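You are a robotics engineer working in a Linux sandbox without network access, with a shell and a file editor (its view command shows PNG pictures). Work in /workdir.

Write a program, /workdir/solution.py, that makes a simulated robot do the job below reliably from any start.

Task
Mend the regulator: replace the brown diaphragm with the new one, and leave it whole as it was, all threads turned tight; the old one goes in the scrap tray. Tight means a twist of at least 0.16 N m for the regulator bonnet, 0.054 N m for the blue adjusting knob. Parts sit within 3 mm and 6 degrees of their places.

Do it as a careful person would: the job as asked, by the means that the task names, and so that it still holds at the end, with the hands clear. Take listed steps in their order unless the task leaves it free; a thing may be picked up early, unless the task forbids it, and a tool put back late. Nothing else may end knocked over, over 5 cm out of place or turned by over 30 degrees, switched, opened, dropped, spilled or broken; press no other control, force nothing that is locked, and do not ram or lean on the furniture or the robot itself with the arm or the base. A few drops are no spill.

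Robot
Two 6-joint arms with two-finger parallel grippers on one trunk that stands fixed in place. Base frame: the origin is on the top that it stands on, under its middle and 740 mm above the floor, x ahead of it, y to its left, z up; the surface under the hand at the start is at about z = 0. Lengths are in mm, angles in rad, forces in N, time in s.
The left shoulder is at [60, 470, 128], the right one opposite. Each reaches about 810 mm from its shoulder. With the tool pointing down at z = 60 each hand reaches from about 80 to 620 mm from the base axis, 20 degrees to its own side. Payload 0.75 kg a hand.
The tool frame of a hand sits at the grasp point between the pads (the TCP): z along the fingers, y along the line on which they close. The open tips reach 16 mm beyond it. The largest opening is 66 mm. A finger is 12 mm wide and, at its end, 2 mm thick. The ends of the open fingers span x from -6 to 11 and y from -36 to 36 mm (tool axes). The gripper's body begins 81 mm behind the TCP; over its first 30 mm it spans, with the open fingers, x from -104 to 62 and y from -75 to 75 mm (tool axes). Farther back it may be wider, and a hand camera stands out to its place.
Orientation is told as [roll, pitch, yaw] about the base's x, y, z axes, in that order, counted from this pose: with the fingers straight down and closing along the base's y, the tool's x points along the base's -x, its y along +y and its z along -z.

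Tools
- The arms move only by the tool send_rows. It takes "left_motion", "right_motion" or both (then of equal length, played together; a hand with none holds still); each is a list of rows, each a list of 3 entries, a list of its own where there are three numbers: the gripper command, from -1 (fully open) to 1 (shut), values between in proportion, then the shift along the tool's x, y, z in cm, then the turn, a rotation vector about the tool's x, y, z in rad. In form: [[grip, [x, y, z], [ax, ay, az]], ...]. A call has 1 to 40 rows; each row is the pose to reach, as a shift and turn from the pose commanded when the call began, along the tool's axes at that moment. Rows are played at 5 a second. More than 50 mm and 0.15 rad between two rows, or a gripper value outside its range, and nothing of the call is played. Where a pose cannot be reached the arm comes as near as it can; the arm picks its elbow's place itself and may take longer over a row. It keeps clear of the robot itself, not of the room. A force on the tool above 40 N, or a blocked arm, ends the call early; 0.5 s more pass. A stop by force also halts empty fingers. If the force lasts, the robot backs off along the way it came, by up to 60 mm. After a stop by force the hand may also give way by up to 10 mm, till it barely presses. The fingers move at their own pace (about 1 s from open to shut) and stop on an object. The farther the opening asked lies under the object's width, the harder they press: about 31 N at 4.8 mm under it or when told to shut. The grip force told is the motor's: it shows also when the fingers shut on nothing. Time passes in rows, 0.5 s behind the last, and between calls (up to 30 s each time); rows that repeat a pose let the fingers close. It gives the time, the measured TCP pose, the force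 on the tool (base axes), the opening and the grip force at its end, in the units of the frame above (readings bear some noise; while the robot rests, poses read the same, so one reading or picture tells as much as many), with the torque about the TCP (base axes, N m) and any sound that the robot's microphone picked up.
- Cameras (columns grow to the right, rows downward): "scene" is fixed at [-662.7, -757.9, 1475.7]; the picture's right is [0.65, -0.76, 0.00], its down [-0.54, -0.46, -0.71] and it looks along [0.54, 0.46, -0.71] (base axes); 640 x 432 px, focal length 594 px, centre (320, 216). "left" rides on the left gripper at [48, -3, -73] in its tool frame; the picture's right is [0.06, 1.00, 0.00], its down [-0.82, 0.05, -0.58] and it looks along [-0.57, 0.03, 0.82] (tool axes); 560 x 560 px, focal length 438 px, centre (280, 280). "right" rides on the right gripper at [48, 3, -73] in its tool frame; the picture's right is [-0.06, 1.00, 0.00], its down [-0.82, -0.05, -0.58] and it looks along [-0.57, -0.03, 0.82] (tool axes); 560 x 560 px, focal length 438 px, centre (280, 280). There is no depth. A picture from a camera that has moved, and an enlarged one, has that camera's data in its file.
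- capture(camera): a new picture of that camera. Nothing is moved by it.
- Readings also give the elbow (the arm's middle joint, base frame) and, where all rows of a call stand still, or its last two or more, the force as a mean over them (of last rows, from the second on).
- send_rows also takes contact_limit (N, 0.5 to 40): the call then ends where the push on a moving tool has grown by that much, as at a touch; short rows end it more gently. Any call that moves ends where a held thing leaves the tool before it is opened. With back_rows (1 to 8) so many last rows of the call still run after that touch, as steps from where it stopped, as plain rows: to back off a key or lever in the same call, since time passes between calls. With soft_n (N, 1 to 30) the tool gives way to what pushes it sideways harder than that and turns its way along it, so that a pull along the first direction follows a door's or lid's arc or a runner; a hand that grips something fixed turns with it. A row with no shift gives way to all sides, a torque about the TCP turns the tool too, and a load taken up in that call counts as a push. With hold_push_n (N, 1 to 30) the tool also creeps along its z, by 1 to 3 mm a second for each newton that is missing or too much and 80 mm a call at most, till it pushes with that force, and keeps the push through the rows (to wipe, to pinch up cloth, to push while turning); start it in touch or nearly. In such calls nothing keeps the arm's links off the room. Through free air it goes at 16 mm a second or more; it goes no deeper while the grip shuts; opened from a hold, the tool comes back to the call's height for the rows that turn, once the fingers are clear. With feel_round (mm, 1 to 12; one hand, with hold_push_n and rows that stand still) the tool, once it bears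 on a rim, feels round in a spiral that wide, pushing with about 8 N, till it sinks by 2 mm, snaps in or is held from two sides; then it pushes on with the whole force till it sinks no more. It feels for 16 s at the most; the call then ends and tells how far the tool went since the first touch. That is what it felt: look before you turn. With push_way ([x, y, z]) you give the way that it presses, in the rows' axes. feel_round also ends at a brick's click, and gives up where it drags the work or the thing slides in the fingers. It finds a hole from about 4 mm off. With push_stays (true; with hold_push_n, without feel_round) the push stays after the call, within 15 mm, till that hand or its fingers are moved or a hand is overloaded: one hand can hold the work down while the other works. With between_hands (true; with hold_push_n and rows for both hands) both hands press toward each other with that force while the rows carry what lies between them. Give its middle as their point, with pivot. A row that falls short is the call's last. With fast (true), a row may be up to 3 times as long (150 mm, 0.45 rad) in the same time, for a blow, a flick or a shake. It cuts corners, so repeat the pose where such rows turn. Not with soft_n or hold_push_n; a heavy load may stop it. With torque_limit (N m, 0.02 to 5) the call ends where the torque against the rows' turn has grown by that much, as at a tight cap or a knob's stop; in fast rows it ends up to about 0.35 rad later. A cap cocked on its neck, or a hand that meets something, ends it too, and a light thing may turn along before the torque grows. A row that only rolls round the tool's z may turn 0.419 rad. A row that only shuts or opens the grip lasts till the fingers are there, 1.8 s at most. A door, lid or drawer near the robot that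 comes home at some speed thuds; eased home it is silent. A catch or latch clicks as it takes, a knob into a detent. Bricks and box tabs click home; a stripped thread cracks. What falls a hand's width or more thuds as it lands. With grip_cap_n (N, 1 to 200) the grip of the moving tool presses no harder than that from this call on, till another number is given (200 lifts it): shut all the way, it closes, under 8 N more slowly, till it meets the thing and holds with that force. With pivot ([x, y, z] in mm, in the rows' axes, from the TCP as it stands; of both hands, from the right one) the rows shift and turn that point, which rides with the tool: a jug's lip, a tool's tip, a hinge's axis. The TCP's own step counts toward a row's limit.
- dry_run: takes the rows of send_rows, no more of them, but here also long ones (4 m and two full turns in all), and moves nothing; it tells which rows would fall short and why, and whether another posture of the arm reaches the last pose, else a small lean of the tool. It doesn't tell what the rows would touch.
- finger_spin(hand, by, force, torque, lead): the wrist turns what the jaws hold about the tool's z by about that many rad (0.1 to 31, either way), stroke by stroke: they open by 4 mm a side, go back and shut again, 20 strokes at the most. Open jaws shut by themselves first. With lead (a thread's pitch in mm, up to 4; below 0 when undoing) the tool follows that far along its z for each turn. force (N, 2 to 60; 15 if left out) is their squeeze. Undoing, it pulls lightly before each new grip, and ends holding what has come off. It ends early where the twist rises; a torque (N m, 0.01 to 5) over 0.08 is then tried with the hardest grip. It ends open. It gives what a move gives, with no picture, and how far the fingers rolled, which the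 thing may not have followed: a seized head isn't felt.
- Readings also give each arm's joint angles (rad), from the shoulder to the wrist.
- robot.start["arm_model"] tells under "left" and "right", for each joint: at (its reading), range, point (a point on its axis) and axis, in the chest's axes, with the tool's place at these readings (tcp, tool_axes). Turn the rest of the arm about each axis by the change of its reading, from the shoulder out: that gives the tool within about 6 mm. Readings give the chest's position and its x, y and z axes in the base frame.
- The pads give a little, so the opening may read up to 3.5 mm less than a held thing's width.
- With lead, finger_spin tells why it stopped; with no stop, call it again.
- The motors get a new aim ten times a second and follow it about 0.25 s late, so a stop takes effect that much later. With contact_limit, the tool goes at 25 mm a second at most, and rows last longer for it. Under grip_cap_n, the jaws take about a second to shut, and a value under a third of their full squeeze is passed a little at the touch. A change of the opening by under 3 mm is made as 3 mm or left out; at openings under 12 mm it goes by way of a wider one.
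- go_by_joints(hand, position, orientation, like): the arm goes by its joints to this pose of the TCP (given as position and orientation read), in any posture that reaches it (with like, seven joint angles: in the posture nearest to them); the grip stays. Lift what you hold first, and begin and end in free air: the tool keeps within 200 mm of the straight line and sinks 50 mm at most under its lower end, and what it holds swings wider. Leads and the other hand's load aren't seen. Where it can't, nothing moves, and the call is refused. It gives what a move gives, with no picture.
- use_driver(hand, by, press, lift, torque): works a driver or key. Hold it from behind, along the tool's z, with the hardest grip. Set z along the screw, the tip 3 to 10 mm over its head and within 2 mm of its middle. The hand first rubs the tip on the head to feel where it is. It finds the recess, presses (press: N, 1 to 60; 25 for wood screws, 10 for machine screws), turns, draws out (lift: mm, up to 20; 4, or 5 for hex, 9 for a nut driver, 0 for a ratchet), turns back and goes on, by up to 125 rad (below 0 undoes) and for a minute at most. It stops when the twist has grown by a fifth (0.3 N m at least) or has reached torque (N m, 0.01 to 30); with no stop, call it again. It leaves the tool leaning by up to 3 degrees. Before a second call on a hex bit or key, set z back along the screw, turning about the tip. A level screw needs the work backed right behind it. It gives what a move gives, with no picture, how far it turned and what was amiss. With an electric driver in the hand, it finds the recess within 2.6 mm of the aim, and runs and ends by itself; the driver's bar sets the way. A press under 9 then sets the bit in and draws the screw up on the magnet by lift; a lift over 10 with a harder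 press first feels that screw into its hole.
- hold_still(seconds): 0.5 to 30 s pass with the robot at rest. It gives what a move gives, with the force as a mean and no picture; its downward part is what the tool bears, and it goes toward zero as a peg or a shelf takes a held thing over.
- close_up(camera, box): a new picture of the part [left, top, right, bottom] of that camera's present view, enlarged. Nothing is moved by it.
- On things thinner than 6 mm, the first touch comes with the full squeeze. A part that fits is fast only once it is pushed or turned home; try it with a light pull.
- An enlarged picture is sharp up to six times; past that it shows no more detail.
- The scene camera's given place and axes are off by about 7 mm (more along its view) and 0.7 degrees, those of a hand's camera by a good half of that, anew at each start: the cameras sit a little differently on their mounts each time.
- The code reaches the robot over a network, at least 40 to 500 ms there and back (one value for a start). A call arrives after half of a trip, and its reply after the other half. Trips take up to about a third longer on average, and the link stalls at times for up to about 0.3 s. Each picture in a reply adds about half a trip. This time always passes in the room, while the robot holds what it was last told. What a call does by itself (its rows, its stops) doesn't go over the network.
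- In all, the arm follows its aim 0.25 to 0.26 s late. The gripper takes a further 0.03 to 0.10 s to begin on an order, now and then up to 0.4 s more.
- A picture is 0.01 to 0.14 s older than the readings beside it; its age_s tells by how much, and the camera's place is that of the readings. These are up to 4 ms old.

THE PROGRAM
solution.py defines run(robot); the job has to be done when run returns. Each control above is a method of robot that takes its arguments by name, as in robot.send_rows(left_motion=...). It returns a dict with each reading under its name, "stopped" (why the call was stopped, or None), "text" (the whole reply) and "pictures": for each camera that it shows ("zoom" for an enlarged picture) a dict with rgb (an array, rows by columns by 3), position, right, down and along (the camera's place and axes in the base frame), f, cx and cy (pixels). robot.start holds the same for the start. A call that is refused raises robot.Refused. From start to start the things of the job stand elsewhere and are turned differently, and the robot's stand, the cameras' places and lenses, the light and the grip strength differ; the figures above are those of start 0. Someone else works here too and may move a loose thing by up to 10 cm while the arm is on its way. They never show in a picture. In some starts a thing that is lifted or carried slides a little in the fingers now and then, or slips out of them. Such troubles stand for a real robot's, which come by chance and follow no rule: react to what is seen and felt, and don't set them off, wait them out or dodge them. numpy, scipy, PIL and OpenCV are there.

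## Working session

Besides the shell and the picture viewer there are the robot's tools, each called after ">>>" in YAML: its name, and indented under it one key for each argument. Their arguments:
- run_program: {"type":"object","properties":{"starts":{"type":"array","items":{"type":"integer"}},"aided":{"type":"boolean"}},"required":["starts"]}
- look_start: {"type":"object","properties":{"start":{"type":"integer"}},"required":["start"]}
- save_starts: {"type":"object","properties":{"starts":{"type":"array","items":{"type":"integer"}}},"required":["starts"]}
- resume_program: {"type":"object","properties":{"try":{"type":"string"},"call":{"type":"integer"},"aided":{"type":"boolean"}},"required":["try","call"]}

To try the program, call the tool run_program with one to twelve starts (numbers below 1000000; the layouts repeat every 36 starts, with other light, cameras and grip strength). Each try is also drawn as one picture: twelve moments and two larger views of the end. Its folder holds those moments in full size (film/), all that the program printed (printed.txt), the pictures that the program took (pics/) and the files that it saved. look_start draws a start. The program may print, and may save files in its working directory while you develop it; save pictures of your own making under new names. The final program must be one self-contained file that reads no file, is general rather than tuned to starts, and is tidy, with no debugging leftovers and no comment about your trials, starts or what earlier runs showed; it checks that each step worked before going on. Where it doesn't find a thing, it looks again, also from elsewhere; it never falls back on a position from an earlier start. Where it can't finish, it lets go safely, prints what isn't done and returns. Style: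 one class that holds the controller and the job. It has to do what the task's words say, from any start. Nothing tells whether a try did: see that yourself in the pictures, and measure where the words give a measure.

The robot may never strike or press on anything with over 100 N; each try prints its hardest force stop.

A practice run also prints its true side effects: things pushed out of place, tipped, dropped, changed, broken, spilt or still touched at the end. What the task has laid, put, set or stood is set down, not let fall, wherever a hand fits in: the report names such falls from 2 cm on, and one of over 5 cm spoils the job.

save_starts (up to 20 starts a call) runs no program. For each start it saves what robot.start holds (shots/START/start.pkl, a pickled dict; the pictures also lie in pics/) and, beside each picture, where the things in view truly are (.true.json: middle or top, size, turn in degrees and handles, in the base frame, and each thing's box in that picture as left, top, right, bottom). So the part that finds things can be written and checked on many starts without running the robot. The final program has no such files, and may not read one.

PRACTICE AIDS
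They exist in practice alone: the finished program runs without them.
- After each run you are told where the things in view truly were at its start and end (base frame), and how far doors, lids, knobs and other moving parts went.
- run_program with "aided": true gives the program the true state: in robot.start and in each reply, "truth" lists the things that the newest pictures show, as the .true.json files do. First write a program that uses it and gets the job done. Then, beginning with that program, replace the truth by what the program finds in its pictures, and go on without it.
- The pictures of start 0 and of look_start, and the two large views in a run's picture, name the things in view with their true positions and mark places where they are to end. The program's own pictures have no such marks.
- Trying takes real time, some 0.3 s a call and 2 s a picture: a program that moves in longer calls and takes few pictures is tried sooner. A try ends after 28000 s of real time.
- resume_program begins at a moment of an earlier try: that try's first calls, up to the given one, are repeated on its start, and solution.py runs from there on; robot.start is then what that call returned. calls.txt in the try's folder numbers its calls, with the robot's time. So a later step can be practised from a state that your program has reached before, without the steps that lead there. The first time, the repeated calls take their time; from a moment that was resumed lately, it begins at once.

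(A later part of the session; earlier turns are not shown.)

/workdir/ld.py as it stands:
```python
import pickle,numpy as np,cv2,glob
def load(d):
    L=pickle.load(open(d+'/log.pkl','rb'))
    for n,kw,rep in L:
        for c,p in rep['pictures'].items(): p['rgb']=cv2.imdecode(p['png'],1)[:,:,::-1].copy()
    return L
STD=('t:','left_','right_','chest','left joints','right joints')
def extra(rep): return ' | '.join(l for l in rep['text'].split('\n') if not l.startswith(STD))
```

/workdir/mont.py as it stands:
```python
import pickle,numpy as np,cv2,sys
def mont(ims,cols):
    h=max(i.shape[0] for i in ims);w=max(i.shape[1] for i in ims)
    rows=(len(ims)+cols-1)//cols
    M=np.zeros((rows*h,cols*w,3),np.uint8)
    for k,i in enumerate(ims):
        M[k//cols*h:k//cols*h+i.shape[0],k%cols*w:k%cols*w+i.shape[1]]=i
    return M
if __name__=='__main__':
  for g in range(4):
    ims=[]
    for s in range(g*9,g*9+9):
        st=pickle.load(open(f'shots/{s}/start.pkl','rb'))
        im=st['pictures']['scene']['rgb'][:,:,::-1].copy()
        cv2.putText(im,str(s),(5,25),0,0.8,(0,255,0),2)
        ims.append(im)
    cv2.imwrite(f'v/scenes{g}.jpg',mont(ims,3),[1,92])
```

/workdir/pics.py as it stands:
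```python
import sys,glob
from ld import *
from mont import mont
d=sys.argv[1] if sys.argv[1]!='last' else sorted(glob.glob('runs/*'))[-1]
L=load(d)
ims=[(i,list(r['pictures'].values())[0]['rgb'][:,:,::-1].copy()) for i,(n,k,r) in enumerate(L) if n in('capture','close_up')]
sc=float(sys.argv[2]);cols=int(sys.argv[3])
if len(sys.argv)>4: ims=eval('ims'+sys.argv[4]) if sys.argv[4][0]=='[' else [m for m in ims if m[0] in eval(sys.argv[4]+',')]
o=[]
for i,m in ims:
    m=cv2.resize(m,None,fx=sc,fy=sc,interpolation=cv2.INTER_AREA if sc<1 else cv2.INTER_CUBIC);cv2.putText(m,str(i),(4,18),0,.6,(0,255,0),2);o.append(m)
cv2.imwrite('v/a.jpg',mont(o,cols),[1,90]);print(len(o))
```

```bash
            cv2.fillPoly(fingers, [np.int32(edge)], 1)
        view.free = 1 - cv2.dilate(fingers, np.ones((9, 9), np.uint8))
        return view

    @staticmethod
    def project(view, points):
        local = apply(inv(view.camera), points)
        return local[..., :2] / local[..., 2:] * view.focal + view.centre

    @staticmethod
    def flatten(view, image, corner, cell, size):
        """An image resampled on a level grid that begins at a corner; zero outside the picture."""
        lens = np.array([[view.focal, 0, view.centre[0]], [0, view.focal, view.centre[1]], [0, 0, 1]])
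        grid = np.array([[cell, 0, corner[0]], [0, cell, corner[1]], [0, 0, corner[2]], [0, 0, 1]])
        return cv2.warpPerspective(image, lens @ inv(view.camera)[:3] @ grid, size,
                                   flags=cv2.INTER_LINEAR | cv2.WARP_INVERSE_MAP)

    def scan(self, view, outline, centre, half):
        """The place near a centre where an upright outline matches best, and how well (0 to 1)."""
        eye = view.camera[:3, 3] - centre
        points, tangents, planes, _ = outline(eye)
        inward = 2.2 * unit(np.cross(eye - points, tangents))
        corner, size = centre - [half, half, 0], (int(2 * half / 1.5) + 1,) * 2
        score = 0
        for point, shift, plane in zip(points[::2] + corner, inward[::2], planes[::2]):
            inner, outer = (self.flatten(view, view.planes[plane], point + side * shift, 1.5, size)
                            for side in (1, -1))
            free = self.flatten(view, view.free, point, 1.5, size)
            score = score + np.clip((inner - outer) / 0.2, -0.5, 1) * free
        row, column = np.unravel_index(score.argmax(), score.shape)
        return corner + 1.5 * np.array([column, row, 0]), score.max() / len(points[::2])

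    def candidates(self, view, outline, centre, reach):
        """Likely places of an outline within reach of a centre, the likeliest first."""
        tiles = np.arange(-round(reach / 100 - 0.01), round(reach / 100 - 0.01) + 1) * 100.0
        found = []
        for x, y in itertools.product(tiles, tiles):
            local = apply(inv(view.camera), centre + [x, y, 0])
            if norm(local[:2]) < local[2] + 60 and local[2] > 60:
                found.append(self.scan(view, outline, centre + [x, y, 0], min(reach, 50)))
        return [place for place, score in sorted(found, key=lambda hit: -hit[1]) if score > 0.35]

    def edges(self, view, frame, outline, reach):
        """Seek each edge point across its edge: whether found, where, and the edge's normal."""
        points, tangents, planes, _ = outline
        pixels = self.project(view, apply(frame, points))
        along = unit(self.project(view, apply(frame, points + 0.1 * tangents)) - pixels)
        normals = np.c_[-along[:, 1], along[:, 0]]
        offsets = np.arange(-reach - 1, reach + 1.01, 0.5)
        profiles = np.zeros((len(points), len(offsets)))
        for plane, slide in itertools.product(set(planes), (-1, 0, 1)):
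            own = planes == plane
            at = (pixels + slide * along)[own, None] + normals[own, None] * offsets[:, None]
            profiles[own] += map_coordinates(view.planes[plane], np.moveaxis(at, 2, 0)[::-1],
                                             order=1, mode='nearest') / 3
        slopes = profiles[:, :-4] - profiles[:, 4:]
        best = np.clip(slopes.argmax(1), 1, slopes.shape[1] - 2)
        before, peak, after = (slopes[np.arange(len(best)), best + step] for step in (-1, 0, 1))
        fraction = np.clip((before - after) / (2 * (before - 2 * peak + after) - 1e-9), -1, 1)
        found = (peak > 0.06) & (peak >= before) & (peak >= after)
        return found, pixels + normals * (offsets[best + 2] + fraction / 2)[:, None], normals

    def fit(self, view, shape, guess, spread, reaches, masked=True):
        """Refine a pose until the outline lies on the picture's edges.

        spread tells how far the guess may be off, along and about its own axes. The result
        holds the pose and the number and share of visible points that met an edge.
        """
        frame, prior = guess, 1 / np.square(spread)
        for reach in reaches:
            eye = apply(inv(frame), view.camera[:3, 3])
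            outline, scale = shape(eye), view.focal / norm(eye)
            pixels = self.project(view, apply(frame, outline[0]))
            seen = ((pixels > 3) & (pixels < np.array(view.free.shape[::-1]) - 4)).all(1)
            if masked:
                seen[seen] = view.free[tuple(pixels[seen].astype(int).T[::-1])]
            if seen.sum() < 15:
                return Record(pose=guess, hits=0, share=0.0)
            outline = [column[seen] for column in outline]
            points, slack = outline[0], outline[3] * scale
            found, targets, normals = self.edges(
                view, frame, outline, max(2, round(reach * scale + slack.max())))
            for _ in range(4):
                relative = inv(view.camera) @ frame
                local = apply(relative, points)
                misses = ((self.project(view, apply(frame, points)) - targets) * normals).sum(1)
                slopes = np.c_[normals, -(normals * local[:, :2]).sum(1) / local[:, 2]]
                slopes = slopes * view.focal / local[:, 2:] @ relative[:3, :3]
                jacobian = np.c_[slopes, np.cross(points, slopes)]
                weights = found / (max(0.4, reach * scale / 6) ** 2 + slack ** 2 + misses ** 2) / 4
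                step = -np.linalg.solve(
                    jacobian.T @ (jacobian * weights[:, None]) + np.diag(prior),
                    jacobian.T @ (weights * misses) + prior * difference(inv(guess) @ frame, np.eye(4)))
                frame = frame @ pose(step[:3], turn(step[3:]))
        good = found & (abs(misses) < max(1.0, 0.4 * scale) + 1.5 * slack)
        return Record(pose=frame, hits=good.sum(), share=good.mean())

    def chart(self, view):
        """Enter in the table's map what this view shows bare (1) and what cluttered (-1)."""
        shade = cv2.GaussianBlur(view.planes['dark'], (0, 0), 1.2)
        slope = np.hypot(cv2.Sobel(shade, -1, 1, 0), cv2.Sobel(shade, -1, 0, 1)) / 8
        busy = (slope > 0.035) | (abs(view.planes['blue']) > 0.25) | (view.planes['green'] > 0.2)
        marks = np.where(cv2.dilate(np.uint8(busy), np.ones((5, 5), np.uint8)), -1, 1)
        marks = np.float32(marks * cv2.erode(view.free, np.ones((15, 15), np.uint8)))
        flat = self.flatten(view, marks, MAP_CORNER, MAP_CELL, MAP_SIZE)
        local = apply(inv(view.camera), self.cells())
        update = (abs(flat) > 0.9) & (local[..., 2] > 0.8 * norm(local, axis=2) - 20)
        update &= norm(local, axis=2) < 1.5 * view.camera[2, 3]
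        self.table[update] = np.sign(flat[update])

    @staticmethod
    def cells():
        columns, rows = np.meshgrid(*map(np.arange, MAP_SIZE))
        return MAP_CORNER + MAP_CELL * np.stack([columns, rows, 0 * rows], 2)

    def vantage(self, target, distance, yaw):
        """A tool pose from which the camera sees a target, clear of the fingers."""
        for lean in np.arange(0, 0.8, 0.07):
            tool = self.leaning(target, yaw, lean)
            tool[:3, 3] -= tool[:3, :3] @ (self.mount[:3, 3] + distance * GAZE)
            if self.posture(tool) is not None:
                return tool
        return None

    def survey(self, near=None):
        """Views from the survey stations, beginning with those closest to a place."""
        stations = STATIONS if near is None else sorted(STATIONS, key=lambda station: norm(
            apply(upright([*station[:2], 0], station[2]), [90, 0, 0])[:2] - near[:2, 3]))
        for x, y, yaw in stations:
            self.ascend(SAFE_HEIGHT - 40)
            if self.move(self.stance([x, y, SAFE_HEIGHT], yaw)):
                yield self.look()

    def ascend(self, height):
        tool = self.tool
        if tool[2, 3] < height:
            self.move(self.stance([*tool[:2, 3], height], bearing(-tool[:3, 0])))

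    @staticmethod
    def underfoot(view, height=0.0):
        """The point at this height that the camera's gaze falls on."""
        gaze = view.tool[:3, :3] @ GAZE
        return view.camera[:3, 3] + gaze * (height - view.camera[2, 3]) / gaze[2]

    # ------------------------------------------------------------ the regulator

    def spot_regulator(self, view):
        """The regulator's pose in a view, known by its pair of gauges and its plate, or None."""
        guesses = [] if self.regulator is None else [self.regulator]
        centre = self.underfoot(view, GAUGES[0, 2])
        faces = self.candidates(view, gauge_outline, centre, 120 if guesses else 220)[:5]
        for first, second in itertools.permutations(faces, 2):
            if abs(norm(second - first) - norm(GAUGES[1] - GAUGES[0])) < 10:
                between = upright((first + second) / 2, bearing(second - first) - np.pi / 2)
                guesses.append(between @ pose(-GAUGES.mean(0)))
        fits = [self.fit(view, regulator_outline, guess, [15, 15, 15, 0.06, 0.06, 0.06],
                         [7, 5, 3, 2, 1]) for guess in guesses]
        fits = [fit for fit in fits if fit.share > 0.72 and fit.hits > 60]
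        return max(fits, key=lambda fit: fit.hits).pose if fits else None

    def find_regulator(self):
        for view in itertools.chain(self.survey(), self.survey()):
            middle = np.median(view.rgb[:180].reshape(-1, 3), axis=0)
            self.gain = np.float32(middle / middle.mean())
            found = self.spot_regulator(self.develop(view))
            if found is not None:
                self.regulator = upright([*found[:2, 3], 0], bearing(found[:3, 0]))
                return
        raise RuntimeError('the regulator was not found')

    def calibrate(self):
        """Learn the joints' offsets and the camera's mount from views round the regulator."""
        views, sights = [], []
        rolls = (0.6, 1.5, 2.3, 1.1, 0.0, -0.8, -1.6, -2.4, -1.9, -1.1, -0.4, 0.4)
        leans = itertools.cycle(((0, 0), (0.2, 0), (0, 0.2), (-0.2, 0), (0, -0.2)))
        for roll, lean in zip(rolls * 2, leans):
            target = apply(self.regulator, [25, 0, 40])
            rotation = turn([*lean, 0]) @ turn((roll + bearing(target - self.shoulder)) * UP) @ DOWN
            tool = pose(target - rotation @ (self.mount[:3, 3] + 290 * GAZE), rotation)
            if not self.move(raised(tool, max(0.0, 220 - tool[2, 3]))):
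                continue
            views.append(self.look())
            found = self.spot_regulator(views[-1])
            if found is not None:
                sights.append((views[-1].joints, inv(views[-1].camera) @ found))
                self.adjust(sights, None)
            if len(sights) == len(rolls):
                break
        if len(sights) < 6:
            raise RuntimeError('the regulator could not be seen well enough')
        self.adjust(sights, self.find_fingertips(views))
        for view in views:
            self.chart(self.develop(view))

    def find_fingertips(self, views):
        """The point between the fingertips in the camera's frame, from the views' mean picture."""
        view = self.develop(Record(**{**vars(views[0]), 'rgb': np.mean([v.rgb for v in views], 0)}))
        fit = self.fit(view, partial(finger_outline, gap=view.gap), view.tool @ pose(TIPS),
                       [5, 5, 5, 0.005, 0.005, 0.005], [9, 6, 3, 1.5, 0.7, 0.4], masked=False)
        return apply(inv(view.camera), fit.pose[:3, 3]) if fit.share > 0.7 else None

    def adjust(self, sights, fingertips):
        """Fit offsets, mount and the regulator's place to all sightings."""
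        def unpack(x):
            mount = pose(self.read_mount[:3, 3] + x[6:9], turn(x[9:12]) @ self.read_mount[:3, :3])
            return x[:6], mount, upright(x[12:15], x[15])

        def misses(x):
            offsets, mount, regulator = unpack(x)
            terms = [difference(self.chain(joints + offsets)[0] @ mount @ seen, regulator)
                     / [0.5, 0.5, 0.5, 0.003, 0.003, 0.003] for joints, seen in sights]
            if fingertips is not None:
                terms.append((apply(mount, fingertips) - TIPS) / 0.3)
            expected = np.repeat([0.012, 0.05, 4, 0.006], 3)
            return np.r_[np.concatenate(terms), x[:12] / expected, x[14]]

        start = np.r_[self.offsets, difference(self.mount, self.read_mount),
                      self.regulator[:3, 3], bearing(self.regulator[:3, 0])]
        scale = np.r_[np.repeat([0.01, 0.01, 1, 0.01, 1], 3), 0.01]
        best = least_squares(misses, start, x_scale=scale, loss='soft_l1', f_scale=2, max_nfev=25)
        self.offsets, self.mount, self.regulator = unpack(best.x)

    def site(self, view):
        """The regulator's pose as this close view shows it, free of the arm's own small errors."""
        fit = self.fit(view, regulator_outline, self.regulator, [1.5, 1.5, 1, 0.002, 0.002, 0.006],
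                       [3, 1.5, 0.8, 0.6])
        return fit.pose if fit.hits > 20 and fit.share > 0.6 else self.regulator

    def mounted(self, place):
        return apart(place, self.regulator) < 20 and place[2, 3] > 40

    # ------------------------------------------------------------ finding parts

    def detect(self, view, part, near, reach):
        """A part's pose in a view, within reach of a place, or None."""
        if part is TRAY:
            return self.detect_tray(view, near[:3, 3], reach)
        spread = [4, 4, 2.5, 0.08, 0.08, 0.001]
        guesses = itertools.chain([near] * (reach < 100), (
            pose(place) for centre, half in ((near[:3, 3], reach), (near[:3, 3] * [1, 1, 0], reach))
            for place in self.candidates(view, part.outline, centre, half)[:3]))
        for guess in guesses:
            fit = self.fit(view, part.outline, guess, spread, [4, 2.5, 1.5, 0.8, 0.6])
            if fit.share > 0.55 and fit.hits > 35:
                return fit.pose
        return None

    def detect_tray(self, view, centre, reach):
        """The middle of a tray-sized patch of yellow near a centre, or None."""
        corner = np.array([centre[0] - reach - 60, centre[1] - reach - 60, TRAY.height / 2])
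        marks = np.float32(np.where(view.planes['yellow'] > 0.24, 1, -1) * self.open_view(view))
        flat = self.flatten(view, marks, corner, 2.0, (int(reach + 60),) * 2)
        disc = np.float32(np.hypot(*np.mgrid[-30:31, -30:31]) < 30)
        score = cv2.filter2D(flat, -1, disc / disc.sum(), borderType=cv2.BORDER_CONSTANT)
        if score.max() < 0.35:
            return None
        row, column = np.unravel_index(score.argmax(), score.shape)
        return pose([corner[0] + 2 * column, corner[1] + 2 * row, 0])

    def open_view(self, view):
        """The mask of a view's pixels that neither the fingers nor the held part cover."""
        mask = view.free.copy()
        if self.held:
            rims = [arc(self.held.radius + 2, z * UP, 0, np.pi, 16, None)[0]
                    for z in (0, min(self.held.height, 40))]
            pixels = self.project(view, apply(view.tool @ self.in_hand, np.concatenate(rims)))
            cv2.fillConvexPoly(mask, cv2.convexHull(np.int32(pixels)), 0)
        return mask

    def search(self, part):
        """Survey the table for a part; a second view from aside tells it from a picture of it."""
        last = self.places.pop(part.name, None)
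        for view in self.survey(last):
            if not self.held:
                self.chart(view)
            found = self.detect(view, part, pose(self.underfoot(view)), 220)
            if found is None:
                continue
            for yaw in bearing(found[:3, 3] - self.shoulder) + np.array([0.6, -0.6, 0.0]):
                tool = self.vantage(found[:3, 3], 400, yaw)
                if tool is not None and apart(tool, view.tool) > 50 and self.move(
                        raised(tool, max(0.0, SAFE_HEIGHT - 10 - tool[2, 3]))):
                    second = self.look()
                    again = self.detect(second, part, found, 40)
                    if again is not None and apart(again, found) < (35 if part is TRAY else 8):
                        self.places[part.name] = again
                        if not self.held:
                            self.chart(second)
                        return
                    break
        raise RuntimeError(f'the {part.name} was not found')

    def relocate(self, part):
        """Look for a part that is not where it was: first round that place, then everywhere."""
        last = self.places[part.name]
        self.ascend(SAFE_HEIGHT - 40)
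        tool = self.vantage(last[:3, 3] * [1, 1, 0], 400, bearing(last[:3, 3] - self.shoulder))
        if self.move(tool):
            view = self.look()
            found = self.detect(view, part, last, 130)
            if found is not None:
                self.places[part.name] = found
                return
        self.search(part)

    def bare_spot(self, part):
        """A bare place on the table near the regulator, with room for the hand."""
        cells = self.cells()[::5, ::5].reshape(-1, 3)
        bare = distance_transform_edt(self.table > 0)[::5, ::5].ravel() * MAP_CELL
        things = self.obstacles()
        room = norm(cells[:, None, :2] - things[:, :2], axis=2) - things[:, 2]
        wanted = np.where(things[:, 3] > 80, 105, 55 + part.height / 2)
        cost = norm(cells - self.regulator[:3, 3], axis=1)
        cost += 10 * np.maximum(0, part.radius + 25 - bare)
        cost += 3 * np.maximum(0, wanted - room).max(1)
        cost += 3 * np.maximum(0, apply(inv(self.regulator), cells)[:, 0] + 20)
        cost += 3 * np.maximum(0, 170 - norm(cells, axis=1))
        cost += 3 * np.maximum(0, abs(norm((cells - self.shoulder)[:, :2], axis=1) - 350) - 160)
        return pose(cells[cost.argmin()])

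    # ------------------------------------------------------------ handling parts

    def grasp_pose(self, part, point, attempt=0):
        """The best reachable tool pose with the pads at a point, or None."""
        outward = bearing(point - self.shoulder)
        if self.mounted(pose(point)):
            options = [(bearing(self.regulator[:3, 0]) - 0.8 * (attempt % 2), 0.0, 0.0)]
        else:
            options = [(outward + roll, 0.0, 2 * abs(roll - attempt % 3 * 0.6))
                       for roll in np.arange(-2.4, 2.5, 0.3)]
            options += [(outward, lean, 200 + lean) for lean in np.arange(0.07, 0.8, 0.07)]
        tools = []
        for yaw, lean, cost in options:
            tool = self.leaning(point + 8 * np.sin(lean) * UP, yaw, lean) @ pose(-PADS)
            tools.append((cost + (0 if lean else self.crowding(tool, part)), tool))
        for _, tool in sorted(tools, key=lambda option: option[0]):
            if all(self.posture(tool @ pose(-back * UP)) is not None
                   for back in (-5, part.height - part.pinch + 30)):
                return tool
        return None

    def pick(self, part, attempt):
        """Take hold of a part, looking at it anew on the way down."""
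        self.open(part.opening)
        place = self.places[part.name]
        grasp = self.grasp_pose(part, apply(place, part.pinch * UP), attempt)
        if grasp is None:
            raise RuntimeError(f'the {part.name} is out of reach')
        above = part.height - part.pinch + 24
        if not self.travel(grasp @ pose(-above * UP)):
            return False
        for back in (above, 0, 0):
            found = self.detect(self.look(), part, place, 40)
            if found is None or (back == 0 and apart(found, place) > 6):
                self.move(self.tool @ pose(-(above - back) * UP), 12)
                self.relocate(part)
                return False
            shift = apply(found, part.pinch * UP) - apply(place, part.pinch * UP)
            place = self.places[part.name] = found
            grasp = pose(shift) @ grasp
            if norm(shift) > 15:
                return False
            if back:
                self.settle(grasp @ pose(-back * UP), 2.0, 3.0)
                self.move(raised(grasp, 2), 8)
            elif self.settle(grasp, 0.9, 1.0, tries=0):
                break
            if not self.settle(grasp, 0.7, 0.8) and not self.settle(grasp, 2.0, 2.0, tries=0):
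                return False
        self.shut(part.squeeze)
        return self.take(part, place)

    def take(self, part, place):
        """Begin to carry the part that the jaws have shut on; False if they have missed it."""
        place = inv(self.tool) @ place
        axis = DOWN @ place[:3, 2]
        self.held, self.in_hand = part, pose(place[:3, 3] * [1, 0, 1], DOWN @ turn(
            [0, np.arctan2(axis[0], axis[2]), 0]))
        return self.inspect() is not None

    def inspect(self):
        """Measure how the held part sits in the hand. Gives the view, or None if it is gone."""
        part = self.held
        if self.gripping(part.width):
            view = self.look()
            pivot = pose(apply(inv(self.in_hand), PADS))
            best = None
            for lean in (0, 0.15, -0.15, 0.3, -0.3, 0.5, -0.5):
                guess = view.tool @ self.in_hand @ pivot @ pose(rotation=turn([0, lean, 0])) @ inv(pivot)
                fit = self.fit(view, part.outline, guess, [3, 0.7, 3, 0.015, 0.08, 0.001],
                               [4, 2.5, 1.5, 0.8, 0.6])
                if best is None or fit.hits > best.hits + 3:
                    best = fit
                if best.share > 0.7:
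                    break
            if best.share > 0.45:
                self.in_hand = inv(view.tool) @ best.pose
            self.places[part.name] = view.tool @ self.in_hand
            return view
        self.places[part.name] = self.tool @ self.in_hand
        self.open(part.opening)
        return None

    def lift(self, height):
        """Raise the held part straight up till its foot is at this height."""
        rise = height - (self.tool @ self.in_hand)[2, 3]
        goal = raised(self.tool, rise)
        if self.posture(goal) is None:
            goal = self.tool @ pose(-rise * UP)
        return rise < 0 or self.move(goal, 8)

    def release(self, part):
        """Let go and draw the hand straight back; the part's pose as then seen, or None."""
        place = self.tool @ self.in_hand
        self.nudge(np.zeros(6))
        self.open(part.opening)
        self.move(self.tool @ pose(-(part.height - part.pinch + 26) * UP), 8)
        view = self.look()
        found = self.detect(view, part, place, 40)
        self.places[part.name] = place if found is None else found
        return view, found

    def set_down(self, part, spot):
        """Stand the held part on the table or the tray's floor."""
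        grasp = self.grasp_pose(part, apply(spot, part.pinch * UP))
        if grasp is None:
            return False
        for height in (TRAY.height + 10 if spot[2, 3] else 22, 4):
            goal = grasp if tilt(grasp) > 0.03 else upright(
                spot[:3, 3], bearing(-grasp[:3, 0])) @ inv(self.in_hand)
            foot = goal @ self.in_hand
            goal = pose(spot[:3, 3] - foot[:3, 3] + (height + part.radius * np.sin(tilt(foot))) * UP) @ goal
            if not (self.travel(goal) if height > 4 else self.move(goal, 8)):
                return False
            view = self.inspect()
            if view is None or (height > 4 and spot[2, 3] and not self.over_tray(view, spot)):
                return False
        foot = self.tool @ self.in_hand
        self.creep(spot[2, 3] + part.radius * np.sin(tilt(foot)) - 0.5, self.in_hand[:3, 3])
        return True

    def over_tray(self, view, spot):
        """Whether all that a view shows round a spot is the tray's yellow."""
        marks = np.float32(np.where(view.planes['yellow'] > 0.2, 1, -1) * self.open_view(view))
        flat = self.flatten(view, marks, spot[:3, 3] - [34, 34, 0], 2.0, (35, 35))
        return (flat > 0.5).sum() > max(40, 12 * (flat < -0.5).sum())

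    def park(self, part):
        if not self.set_down(part, self.bare_spot(part)):
            return False
        found = self.release(part)[1]
        return found is not None and tilt(found) < 0.15

    def discard(self, part):
        spot = raised(self.places[TRAY.name], TRAY.floor)
        if not self.set_down(part, spot):
            if self.held:
                self.relocate(TRAY)
            return False
        view, found = self.release(part)
        return found is not None and apart(found, spot) < 25

    def install(self, part):
        """Lower the held part into its place in the regulator, guided by sight of both."""
        if tilt(self.in_hand) > 0.14:
            self.park(part)
            return False
        site = self.regulator
        clear = self.obstacles()
        clear = clear[norm(clear[:, :2] - site[:2, 3], axis=1) < 20, 3].max() + 8
        if not self.travel(raised(site, clear + 4) @ inv(self.in_hand)):
            return False
        hover = part.entry + 2.3
        for height in [clear] + [hover + 12] * int(clear > hover + 25) + [hover] * 4:
            view = self.inspect()
            if view is None:
                return False
            site, foot = self.site(view), self.in_hand[:3, 3]
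            entry = self.posture(raised(site, part.entry) @ inv(self.in_hand))
            if height == hover:
                goal = self.chain(entry + self.swing(hover - part.entry, entry, foot))[0]
                if self.settle(goal, 1.3 * part.play, 1.0, foot, tries=0):
                    break
            else:
                goal = raised(site, height) @ inv(self.in_hand)
            if self.tool[2, 3] > goal[2, 3] + 7:
                self.move(raised(goal, 3), 6)
            self.settle(goal, part.play if height == hover else 1.0, 0.8 if height == hover else 2, foot)
        self.creep(site[2, 3] + part.drop, foot)
        if self.inspect() is None:
            return False
        if self.places[part.name][2, 3] > site[2, 3] + part.drop + 1.5 or tilt(self.places[part.name]) > 0.1:
            self.lift(hover + 6)
            return False
        view, found = self.release(part)
        if found is None:
            return False
        seated = inv(self.site(view)) @ found
        return norm(seated[:2, 3]) < 1.8 and abs(seated[2, 3] - part.seat) < 2 and tilt(seated) < 0.07

    def bring(self, part, deliver):
        """Pick a part up and deliver it, starting over whenever a check fails."""
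        for attempt in range(8):
            if self.held is None:
                if not self.pick(part, attempt):
                    continue
                place = self.places[part.name]
                if not self.lift(place[2, 3] + (18 if self.mounted(place) else 12)) or not self.inspect():
                    continue
            elif self.inspect() is None:
                continue
            if deliver(part):
                return
        raise RuntimeError(f'the {part.name} could not be put in its place')

    # ------------------------------------------------------------ threads

    def grip_thread(self, thread, wrist):
        """Shut the jaws on the knob or the bonnet, on its axis and with the wrist at this angle."""
        self.open(BONNET.opening)
        self.roll(self.joints[5] - wrist)
        yaw = bearing(-self.tool[:3, 0])
        goal = upright(apply(self.regulator, thread.pinch * UP), yaw) @ pose(rotation=DOWN) @ pose(-PADS)
        if abs(goal[2, 3] - self.tool[2, 3]) > 8:
            self.move(goal, 10)
        self.settle(goal, 0.8, 1.5)
        self.shut(200)
        if not self.gripping(BONNET.width + 1):
            raise RuntimeError(f'the {thread.name} could not be gripped')

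    def knob_height(self):
        """Rise off the knob and measure the height of its top."""
        self.open(BONNET.opening)
        over = raised(self.regulator, 180) @ pose(rotation=DOWN)
        self.ascend(over[2, 3])
        self.move(over)
        view = self.look()
        site = self.site(view)
        fit = self.fit(view, bonnet_outline, raised(site, 53), [0.2, 0.2, 5, 0.002, 0.002, 0.001],
                       [5, 3, 1.5, 0.8])
        return (inv(site) @ fit.pose)[2, 3] + BONNET.height if fit.share > 0.4 else np.nan

    def unscrew(self, thread, angle):
        strokes = int(np.ceil(angle / 4.4))
        for _ in range(strokes):
            self.grip_thread(thread, 1.7 - angle / strokes)
            self.roll(-angle / strokes, 0.25, -angle / strokes * PITCH / (2 * np.pi))

    def tighten(self, thread):
        """Turn in strokes till the twist rises, then in small steps till it is high enough."""
        for _ in range(int(thread.turns * 2 * np.pi / 3.8) + 5):
            self.grip_thread(thread, 2.2)
            if self.roll(3.8, 0.1, 3.8 * PITCH / (2 * np.pi), torque_limit=thread.brake):
                continue
            twists = [self.twist()]
            while len(twists) < 12 and np.mean(twists[-2:]) < thread.twist:
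                self.roll(0.035)
                twists.append(self.twist())
            if np.mean(twists[-2:]) >= thread.least:
                self.nudge(np.zeros(6))
                return
        raise RuntimeError(f'the {thread.name} did not come tight')

    def twist(self):
        return self.reply['left_ft_torque'][2]

    # ------------------------------------------------------------ the job

    def prepare(self):
        self.clear_right_hand()
        self.find_regulator()
        self.calibrate()
        for part, height in ((OLD, OLD.seat), (SPRING, SPRING.seat), (BONNET, 52)):
            self.places[part.name] = raised(self.regulator, height)
        self.search(NEW)
        self.search(TRAY)

    def back_off_knob(self):
        self.travel(raised(self.regulator, 185) @ pose(rotation=DOWN))
        self.closed_height = self.knob_height()
        missing = KNOB_THREAD.turns
        for _ in range(3):
            self.unscrew(KNOB_THREAD, 2 * np.pi * missing)
            missing = KNOB_THREAD.turns - (self.knob_height() - self.closed_height) / PITCH
            if not missing > 0.8:
                return
        raise RuntimeError('the knob did not turn')

    def remove_bonnet(self):
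        angle = 2 * np.pi * BONNET_THREAD.turns
        for _ in range(5):
            self.unscrew(BONNET_THREAD, angle)
            before = self.tool
            self.move(raised(before, 7) @ upright([0, 0, 0], -0.15), 2)
            if self.tool[2, 3] > before[2, 3] + 4:
                self.take(BONNET, raised(self.regulator, BONNET.seat + self.tool[2, 3] - before[2, 3]))
                if self.held:
                    self.lift(SPRING.seat + SPRING.height + 8)
                return self.bring(BONNET, self.park)
            self.move(before, 2)
            angle = 4.0
        raise RuntimeError('the bonnet did not come off')

    def close_up(self):
        self.tighten(BONNET_THREAD)
        self.tighten(KNOB_THREAD)
        if abs(self.knob_height() - self.closed_height) > 1.2:
            raise RuntimeError('the knob does not stand at its former height')

    def withdraw(self):
        """Put down whatever is still held and take the hand clear."""
        if self.held:
            self.park(self.held)
        self.open(66)
        self.ascend(SAFE_HEIGHT - 40)

    def run(self):
        steps = [('find the regulator, the new diaphragm and the tray', self.prepare),
                 ('back off the knob', self.back_off_knob),
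                 ('take off the bonnet', self.remove_bonnet),
                 ('take out the spring', partial(self.bring, SPRING, self.park)),
                 ('scrap the brown diaphragm', partial(self.bring, OLD, self.discard)),
                 ('fit the new diaphragm', partial(self.bring, NEW, self.install)),
                 ('put back the spring', partial(self.bring, SPRING, self.install)),
                 ('put back the bonnet', partial(self.bring, BONNET, self.install)),
                 ('tighten the bonnet and the knob', self.close_up)]
        try:
            while steps:
                steps[0][1]()
                steps.pop(0)
            print('The regulator is mended.')
        except (RuntimeError, self.robot.Refused) as trouble:
            print(f'Stopped: {trouble}. Not done: ' + '; '.join(name for name, _ in steps) + '.')
        self.withdraw()


def run(robot):
    RegulatorRepair(robot).run()
E
cat > hook.py <<'E'


# ======== development hooks (not part of the final program) ========
import pickle as _pk, time as _tm, traceback as _tb
np.set_printoptions(suppress=True, precision=2, linewidth=220)
class Logged:
    def __init__(s,robot):
        s._r=robot; s.start=robot.start; s.Refused=robot.Refused; s.log=[('start',{},s._strip(robot.start))]; s.truth={}
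    def _strip(s,rep):
        o=dict(rep); o['pictures']={c:{**{k:v for k,v in p.items() if k!='rgb'},'png':cv2.imencode('.png',p['rgb'][:,:,::-1])[1]} for c,p in rep.get('pictures',{}).items()}
        return o
    def __getattr__(s,n):
        f=getattr(s._r,n)
        def g(**kw):
            rep=f(**kw); s.log.append((n,kw,s._strip(rep)))
            x=' | '.join(l for l in rep['text'].split('\n') if not l.startswith(('t:','left_','right_','chest','left joints','right joints')))
            if n not in('capture','close_up') and (x.strip() or rep.get('stopped')): _p('!!',rep.get('stopped'),x[:300])
            for t in rep.get('truth',[]):
                if 'centre' in t and any(k in t['name'] for k in('diaph','bonnet','knob','spring','tray','leaflet')):
                    k=(t['centre'],t.get('tilt'))
                    if s.truth.get(t['name'])!=k: s.truth[t['name']]=k;_p('   TRUE',t['name'],t['centre'],'tilt',t.get('tilt'),t.get('foot_top_z'))
            return rep
        return g
_D=Record(f=None,depth=0,robot=None)
def _p(*a):
    if _D.f: print('%4d'%(len(_D.robot.log)-1),' '*_D.depth,*a,file=_D.f,flush=True)
def _s(x):
    if isinstance(x,np.ndarray) and x.shape==(4,4): return '<%s t%.1f y%.0f>'%(x[:3,3].round(1),np.degrees(tilt(x)),np.degrees(bearing(x[:3,0]*np.sign(x[2,2]))))
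    if isinstance(x,Record):
        if hasattr(x,'name'): return x.name
        if hasattr(x,'share'): return 'fit(%s %d %.2f)'%(_s(x.pose),x.hits,x.share)
        return 'view'
    if isinstance(x,(tuple,list)): return '('+','.join(map(_s,x))+')'
    if isinstance(x,(float,np.floating)): return '%.2f'%x
    if callable(x): return getattr(x,'__name__','f')
    return str(x)
def _wrap(name,big):
    f=getattr(RegulatorRepair,name)
    def g(self,*a,**k):
        if big: _p('>',name,*map(_s,a),'t=%s'%self.reply['t'])
        n=len(_D.robot.log);_D.depth+=1
        try: r=f(self,*a,**k)
        finally: _D.depth-=1
        x=''
        if name in('settle','move','creep'):
            if name=='settle' and len(_D.robot.log)==n and k.get('tries')==0: return r
            x='n=%d at %s'%(len(_D.robot.log)-n,_s(self.tool))
            if name!='creep' and a[0] is not None: x+=' err %s'%difference(a[0],self.tool)[:3].round(1)
            x+=' F%s'%self.reply['left_wrist_force']
        if name=='inspect' and self.held: x='in_hand %s axis %s place %s'%(self.in_hand[:3,3],np.degrees(self.in_hand[:2,2]).round(1),_s(self.places[self.held.name]))
        if name=='shut': x='gap %s force %s'%(self.reply['left_finger_gap'],self.reply['left_gripper_force'])
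        if name=='roll': x='q6 %.2f T%s F%s %s'%(self.joints[5],self.reply['left_ft_torque'],self.reply['left_wrist_force'],_s(self.tool))
        if name=='calibrate': x='offsets %s mount %s reg %s gain %s lag %s'%(np.degrees(self.offsets),difference(self.mount,self.read_mount)*[1,1,1,57,57,57],_s(self.regulator),self.gain,(self.lag*1e3).round(0).tolist())
        if name=='fit': _p('  fit',getattr(a[1],'__name__','part')[:6],_s(r));return r
        _p('<' if big else ' ',name,*([] if big or name in('move','settle') else map(_s,a)),'->',_s(r),x)
        return r
    setattr(RegulatorRepair,name,g)
for _n in 'find_regulator calibrate search relocate pick set_down park discard install bring tighten unscrew release back_off_knob remove_bonnet withdraw'.split(): _wrap(_n,True)
for _n in 'move settle creep roll shut detect inspect spot_regulator site bare_spot grasp_pose knob_height over_tray fit find_fingertips'.split(): _wrap(_n,False)
def run(robot,out='dbg.txt'):
    _D.robot=robot=Logged(robot);_D.f=open(out,'w');_D.job=job=RegulatorRepair(robot);t=_tm.process_time()
    try: job.run()
    except Exception: _tb.print_exc();_p(_tb.format_exc())
    finally:
        print('calls',len(robot.log),'t',job.reply['t'],'cpu %.0f'%(_tm.process_time()-t))
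        if out=='dbg.txt': _pk.dump(robot.log,open('log.pkl','wb'))
E
cat > mk.sh <<'E'
cd /workdir; cat main.py hook.py > solution.py; python3 -c "import solution"
E
sh mk.sh; cat > t1.py <<'E'
from main import *
import pickle,time
np.set_printoptions(suppress=True,precision=2,linewidth=200)
class R: start=pickle.load(open('shots/8/start.pkl','rb'))
j=RegulatorRepair(R)
for x,y,yaw in STATIONS:
    s=j.stance([x,y,300],yaw);print(x,y,None if s is None else (np.degrees(tilt(s)),j.posture(s)))
for r in(130,160,200,300,450,520,560,580,600,640,700):
    o=[]
    for z in(22,80,180,260,300):
        s=j.stance(j.shoulder*[1,1,0]+[r*.6,-r*.8,z],-.9);o.append(None if s is None else round(np.degrees(tilt(s))))
    s=j.stance(j.shoulder*[1,1,0]+[r*.6,-r*.8,22],-.9)
    print(r,o,None if s is None else j.posture(s))
q=j.posture(j.stance([300,270,100],0));print(np.round(j.chain(q)[1],2))
E
python3 t1.py
```

```text
190 270 (np.float64(0.0), array([ 0.99, -0.37,  1.7 ,  0.  ,  1.81,  0.99]))
190 60 (np.float64(0.0), array([1.26, 0.31, 0.9 , 0.  , 1.93, 1.26]))
160 280 (np.float64(0.0), array([ 1.09, -0.45,  1.76, -0.  ,  1.83, -0.49]))
200 90 (np.float64(0.0), array([ 1.22,  0.2 ,  1.06, -0.  ,  1.88, -0.35]))
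280 0 (np.float64(12.032113697747281), array([ 1.13,  0.61,  0.41, -0.  ,  1.91, -0.44]))
300 170 (np.float64(0.0), array([0.9 , 0.12, 1.18, 0.  , 1.85, 0.9 ]))
190 330 (np.float64(0.0), array([ 0.82, -0.52,  1.81,  0.  ,  1.85,  2.39]))
130 [0, 0, 0, 0, 0] [ 0.93 -0.52  2.8  -0.    0.86  0.03]
160 [0, 0, 0, 0, 0] [ 0.93 -0.38  2.72 -0.    0.81  0.03]
200 [0, 0, 0, 0, 0] [ 0.93 -0.24  2.59 -0.    0.79  0.03]
300 [0, 0, 0, 0, 0] [ 0.93  0.06  2.25 -0.    0.83  0.03]
450 [0, 0, 0, 0, 0] [ 0.93  0.47  1.61 -0.    1.06  0.03]
520 [0, 0, 0, 8, 12] [ 0.93  0.69  1.22 -0.    1.23  0.03]
560 [0, 0, 4, 16, 24] [ 0.93  0.86  0.91 -0.    1.38  0.03]
580 [0, 0, 12, 20, 28] [ 0.93  0.97  0.69 -0.    1.48  0.03]
600 [4, 8, 16, 28, 32] [ 0.93  1.02  0.6  -0.    1.45  0.03]
640 [16, 16, 28, 36, 44] [ 0.93  1.01  0.64 -0.    1.21  0.03]
700 [32, 36, 44, None, None] [ 0.93  1.1   0.53 -0.    0.95  0.03]
[[-200.1   -21.51 -254.22 -115.04 -153.46   -0.03]
 [-240.1    17.92  211.81 -138.05  127.82    0.08]
 [  -0.   -312.55 -269.7     0.      0.06    0.  ]
 [   0.      0.64    0.64   -0.69    0.64    0.  ]
 [   0.      0.77    0.77    0.58    0.77    0.  ]
 [  -1.      0.      0.      0.44   -0.      1.  ]]
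```

>>> run_program:
  starts: [8]
  aided: true

```text
start 8: the program ran to its end; ended at 156 s after 63 calls; force stops 0; side effects: none; picture: runs/024_start8/film.png
truly, at the start (base frame, mm): new diaphragm middle [332.0, 93.0, 9.0], turned -124.0 degrees; regulator bonnet middle [300.0, 270.0, 84.0], turned -90.0 degrees; blue adjusting knob middle [300.0, 270.0, 129.0], turned -90.0 degrees; scrap tray top [214.0, 51.0, 4.0], turned -91.0 degrees; leaflet middle [545.0, 211.0, 133.0], turned -101.0 degrees; red hose plug middle [418.0, -410.0, 9.0], turned -90.0 degrees; red hose middle [325.0, -337.0, 5.0]; red hose plug middle [418.0, -265.0, 9.0], turned -90.0 degrees; scrap tray middle [214.0, 51.0, 15.0], turned -91.0 degrees; blue hose plug middle [418.0, -205.0, 9.0], turned -90.0 degrees; hose chart middle [680.0, -500.0, 148.0], turned -90.0 degrees
truly, at the end (base frame, mm): new diaphragm middle [332.0, 93.0, 9.0], turned -124.0 degrees; regulator bonnet middle [300.0, 270.0, 84.0], turned -90.0 degrees; blue adjusting knob middle [300.0, 270.0, 129.0], turned -90.0 degrees; scrap tray top [214.0, 51.0, 4.0], turned -91.0 degrees; red hose plug middle [418.0, -410.0, 9.0], turned -90.0 degrees; red hose middle [325.0, -337.0, 5.0]; red hose plug middle [418.0, -265.0, 9.0], turned -90.0 degrees; scrap tray middle [214.0, 51.0, 15.0], turned -91.0 degrees; blue hose plug middle [418.0, -205.0, 9.0], turned -90.0 degrees; leaflet middle [545.0, 211.0, 133.0], turned -101.0 degrees; hose chart middle [680.0, -500.0, 148.0], turned -90.0 degrees
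Stopped: the scrap tray was not found. Not done: find the regulator, the new diaphragm and the tray; back off the knob; take off the bonnet; take out the spring; scrap the brown diaphragm; fit the new diaphragm; put back the spring; put back the bonnet; tighten the bonnet and the knob.
calls 64 t 156.2 cpu 7
```

```bash
cd /workdir && cat > dbg.sh <<'E'
# usage: dbg.sh run from to [fit]
d=$(ls -d /workdir/runs/$1* | tail -1); awk -v a=${2:-0} -v b=${3:-99999} '$1>=a && $1<=b' $d/dbg.txt | (if [ -z "$4" ]; then grep -v '  fit '; else cat; fi) | cut -c1-230
E
sh dbg.sh 024 0 40; python3 pics.py last 0.45 6
```

```text
   0  > find_regulator t=0.0
   1       TRUE new diaphragm [332.0, 93.0, 9.0] tilt 0 [0.0, 18.0]
   1       TRUE regulator bonnet [300.0, 270.0, 84.0] tilt 0 [52.0, 116.0]
   1       TRUE blue adjusting knob [300.0, 270.0, 129.0] tilt 0 [109.0, 149.0]
   1       TRUE scrap tray [214.0, 51.0, 15.0] tilt 0 [0.0, 30.0]
   1       TRUE leaflet [545.0, 211.0, 133.0] tilt 0 [0.0, 265.0]
   1     move -> True n=1 at <[187.2 270.5 299.9] t0.3 y-0> err [ 2.8 -0.5  0.1] F[4.4, -7.1, 5.5]
   2     spot_regulator view -> <[290.8 263.9  -9.8] t2.5 y0> 
   2  < find_regulator -> None 
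   2  > calibrate t=4.3
   3     move -> True n=1 at <[257.8 271.2 236.7] t0.2 y-4> err [-1.3  0.9 -0.6] F[0.0, -1.2, 4.8]
   4     spot_regulator view -> <[294.6 261.6  -6.6] t2.9 y1> 
   6     move -> True n=2 at <[296.  198.3 222.6] t12.0 y50> err [-1.7 -2.2 -1.4] F[-7.8, 10.2, -6.2]
   7     spot_regulator view -> <[307.2 285.1   1.9] t0.6 y1> 
   8     move -> True n=1 at <[371.5 222.  228.7] t11.6 y96> err [-0.3  0.8 -0.2] F[-9.3, 5.4, -4.1]
   9     spot_regulator view -> <[304.  276.   -0.9] t0.3 y-0> 
  11     move -> True n=2 at <[279.9 293.8 230.1] t11.4 y27> err [-0.2 -0.3  1.4] F[7.7, -5.7, 4.8]
  12     spot_regulator view -> <[304.1 274.7  -0.3] t0.0 y1> 
  13     move -> True n=1 at <[251.8 311.  219.3] t11.4 y-36> err [-0.2 -0.8  0.7] F[6.7, -6.4, 4.8]
  14     spot_regulator view -> <[304.6 275.4  -0.1] t0.3 y1> 
  16     move -> True n=2 at <[324.  329.8 229.7] t0.4 y-82> err [ 1.4  0.  -0. ] F[-7.5, 3.8, -5.9]
  17     spot_regulator view -> <[304.3 276.5   0.1] t0.0 y0> 
  18     move -> True n=1 at <[365.6 278.8 234.6] t11.6 y-128> err [-0.4 -0.1 -1. ] F[-9.6, 7.6, -7.5]
  19     spot_regulator view -> <[304.6 276.1  -0.1] t0.2 y0> 
  21     move -> True n=2 at <[420.3 278.4 221. ] t11.3 y-173> err [ 0.2  0.9 -1. ] F[-13.9, 6.6, -7.5]
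  22     spot_regulator view -> <[304.6 276.1  -0.1] t0.2 y1> 
  23     move -> True n=1 at <[377.1 341.8 218.3] t11.5 y-145> err [-1.1  0.4  1.7] F[12.3, -3.3, 4.1]
  24     spot_regulator view -> <[304.  276.4  -0.2] t0.0 y1> 
  26     move -> True n=2 at <[304.2 330.5 228.9] t11.8 y-99> err [-0.8 -0.9 -1.1] F[7.7, -5.5, 3.6]
  27     spot_regulator view -> <[304.6 276.2   0.4] t0.1 y1> 
  28     move -> True n=1 at <[303.2 325.4 228.6] t0.2 y-59> err [ 0.8 -0.8  0.6] F[-6.8, 3.5, -7.0]
  29     spot_regulator view -> <[304.4 276.4   0.1] t0.1 y1> 
  31     move -> True n=2 at <[276.5 254.  227.8] t11.8 y-12> err [ 0.6 -0.1  0.6] F[-4.6, 5.7, -3.5]
  32     spot_regulator view -> <[305.  275.9   0.3] t4.0 y1> 
  32     find_fingertips (view,view,view,view,view,view,view,view,view,view,view,view) -> [ -0.3  -11.93 109.14] 
  32  < calibrate -> None offsets [ 0.03 -0.    0.15 -2.82 -0.54 -0.4 ] mount [ 4.99  0.44 -7.15 -0.09  0.42  0.  ] reg <[304.3 275.8   0.1] t0.0 y0> gain [1.05 1.01 0.94] lag [[-3.0, -8.0, -7.0, 2.0, -3.0, -4.0], [1.0, 3.0, 5.0, 
  32  > search new diaphragm t=81.5
  33     move -> True n=1 at <[276.9 253.1 257.8] t0.3 y-13> err [-0.5  0.6  2.2] F[0.6, 0.0, -6.1]
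  34     move -> True n=1 at <[189.5 270.9 299.5] t0.1 y0> err [ 0.5 -0.9  0.5] F[1.0, -0.3, -6.3]
  35     detect view new diaphragm <[288.  268.1   0. ] t0.0 y0> 220 -> None 
  36     move -> True n=1 at <[189.6  60.5 299.9] t0.3 y-0> err [ 0.4 -0.5  0.1] F[-5.5, 15.0, -12.7]
  37     detect view new diaphragm <[289.5  58.9   0. ] t0.0 y0> 220 -> <[340.9  98.7  -0.8] t0.5 y0> 
  38     move -> True n=1 at <[251.9 129.9 287.3] t0.6 y-19> err [-0.5  2.   3. ] F[7.8, -14.8, 8.3]
  39     detect view new diaphragm <[340.9  98.7  -0.8] t0.5 y0> 40 -> <[340.5  98.7  -1.3] t1.3 y-0> 
  39  < search -> None 
  39  > search scrap tray t=97.3
  40     move -> True n=1 at <[188.8 270.  301.5] t0.7 y0> err [ 1.2  0.  -1.5] F[4.7, -7.5, 5.4]
25
```

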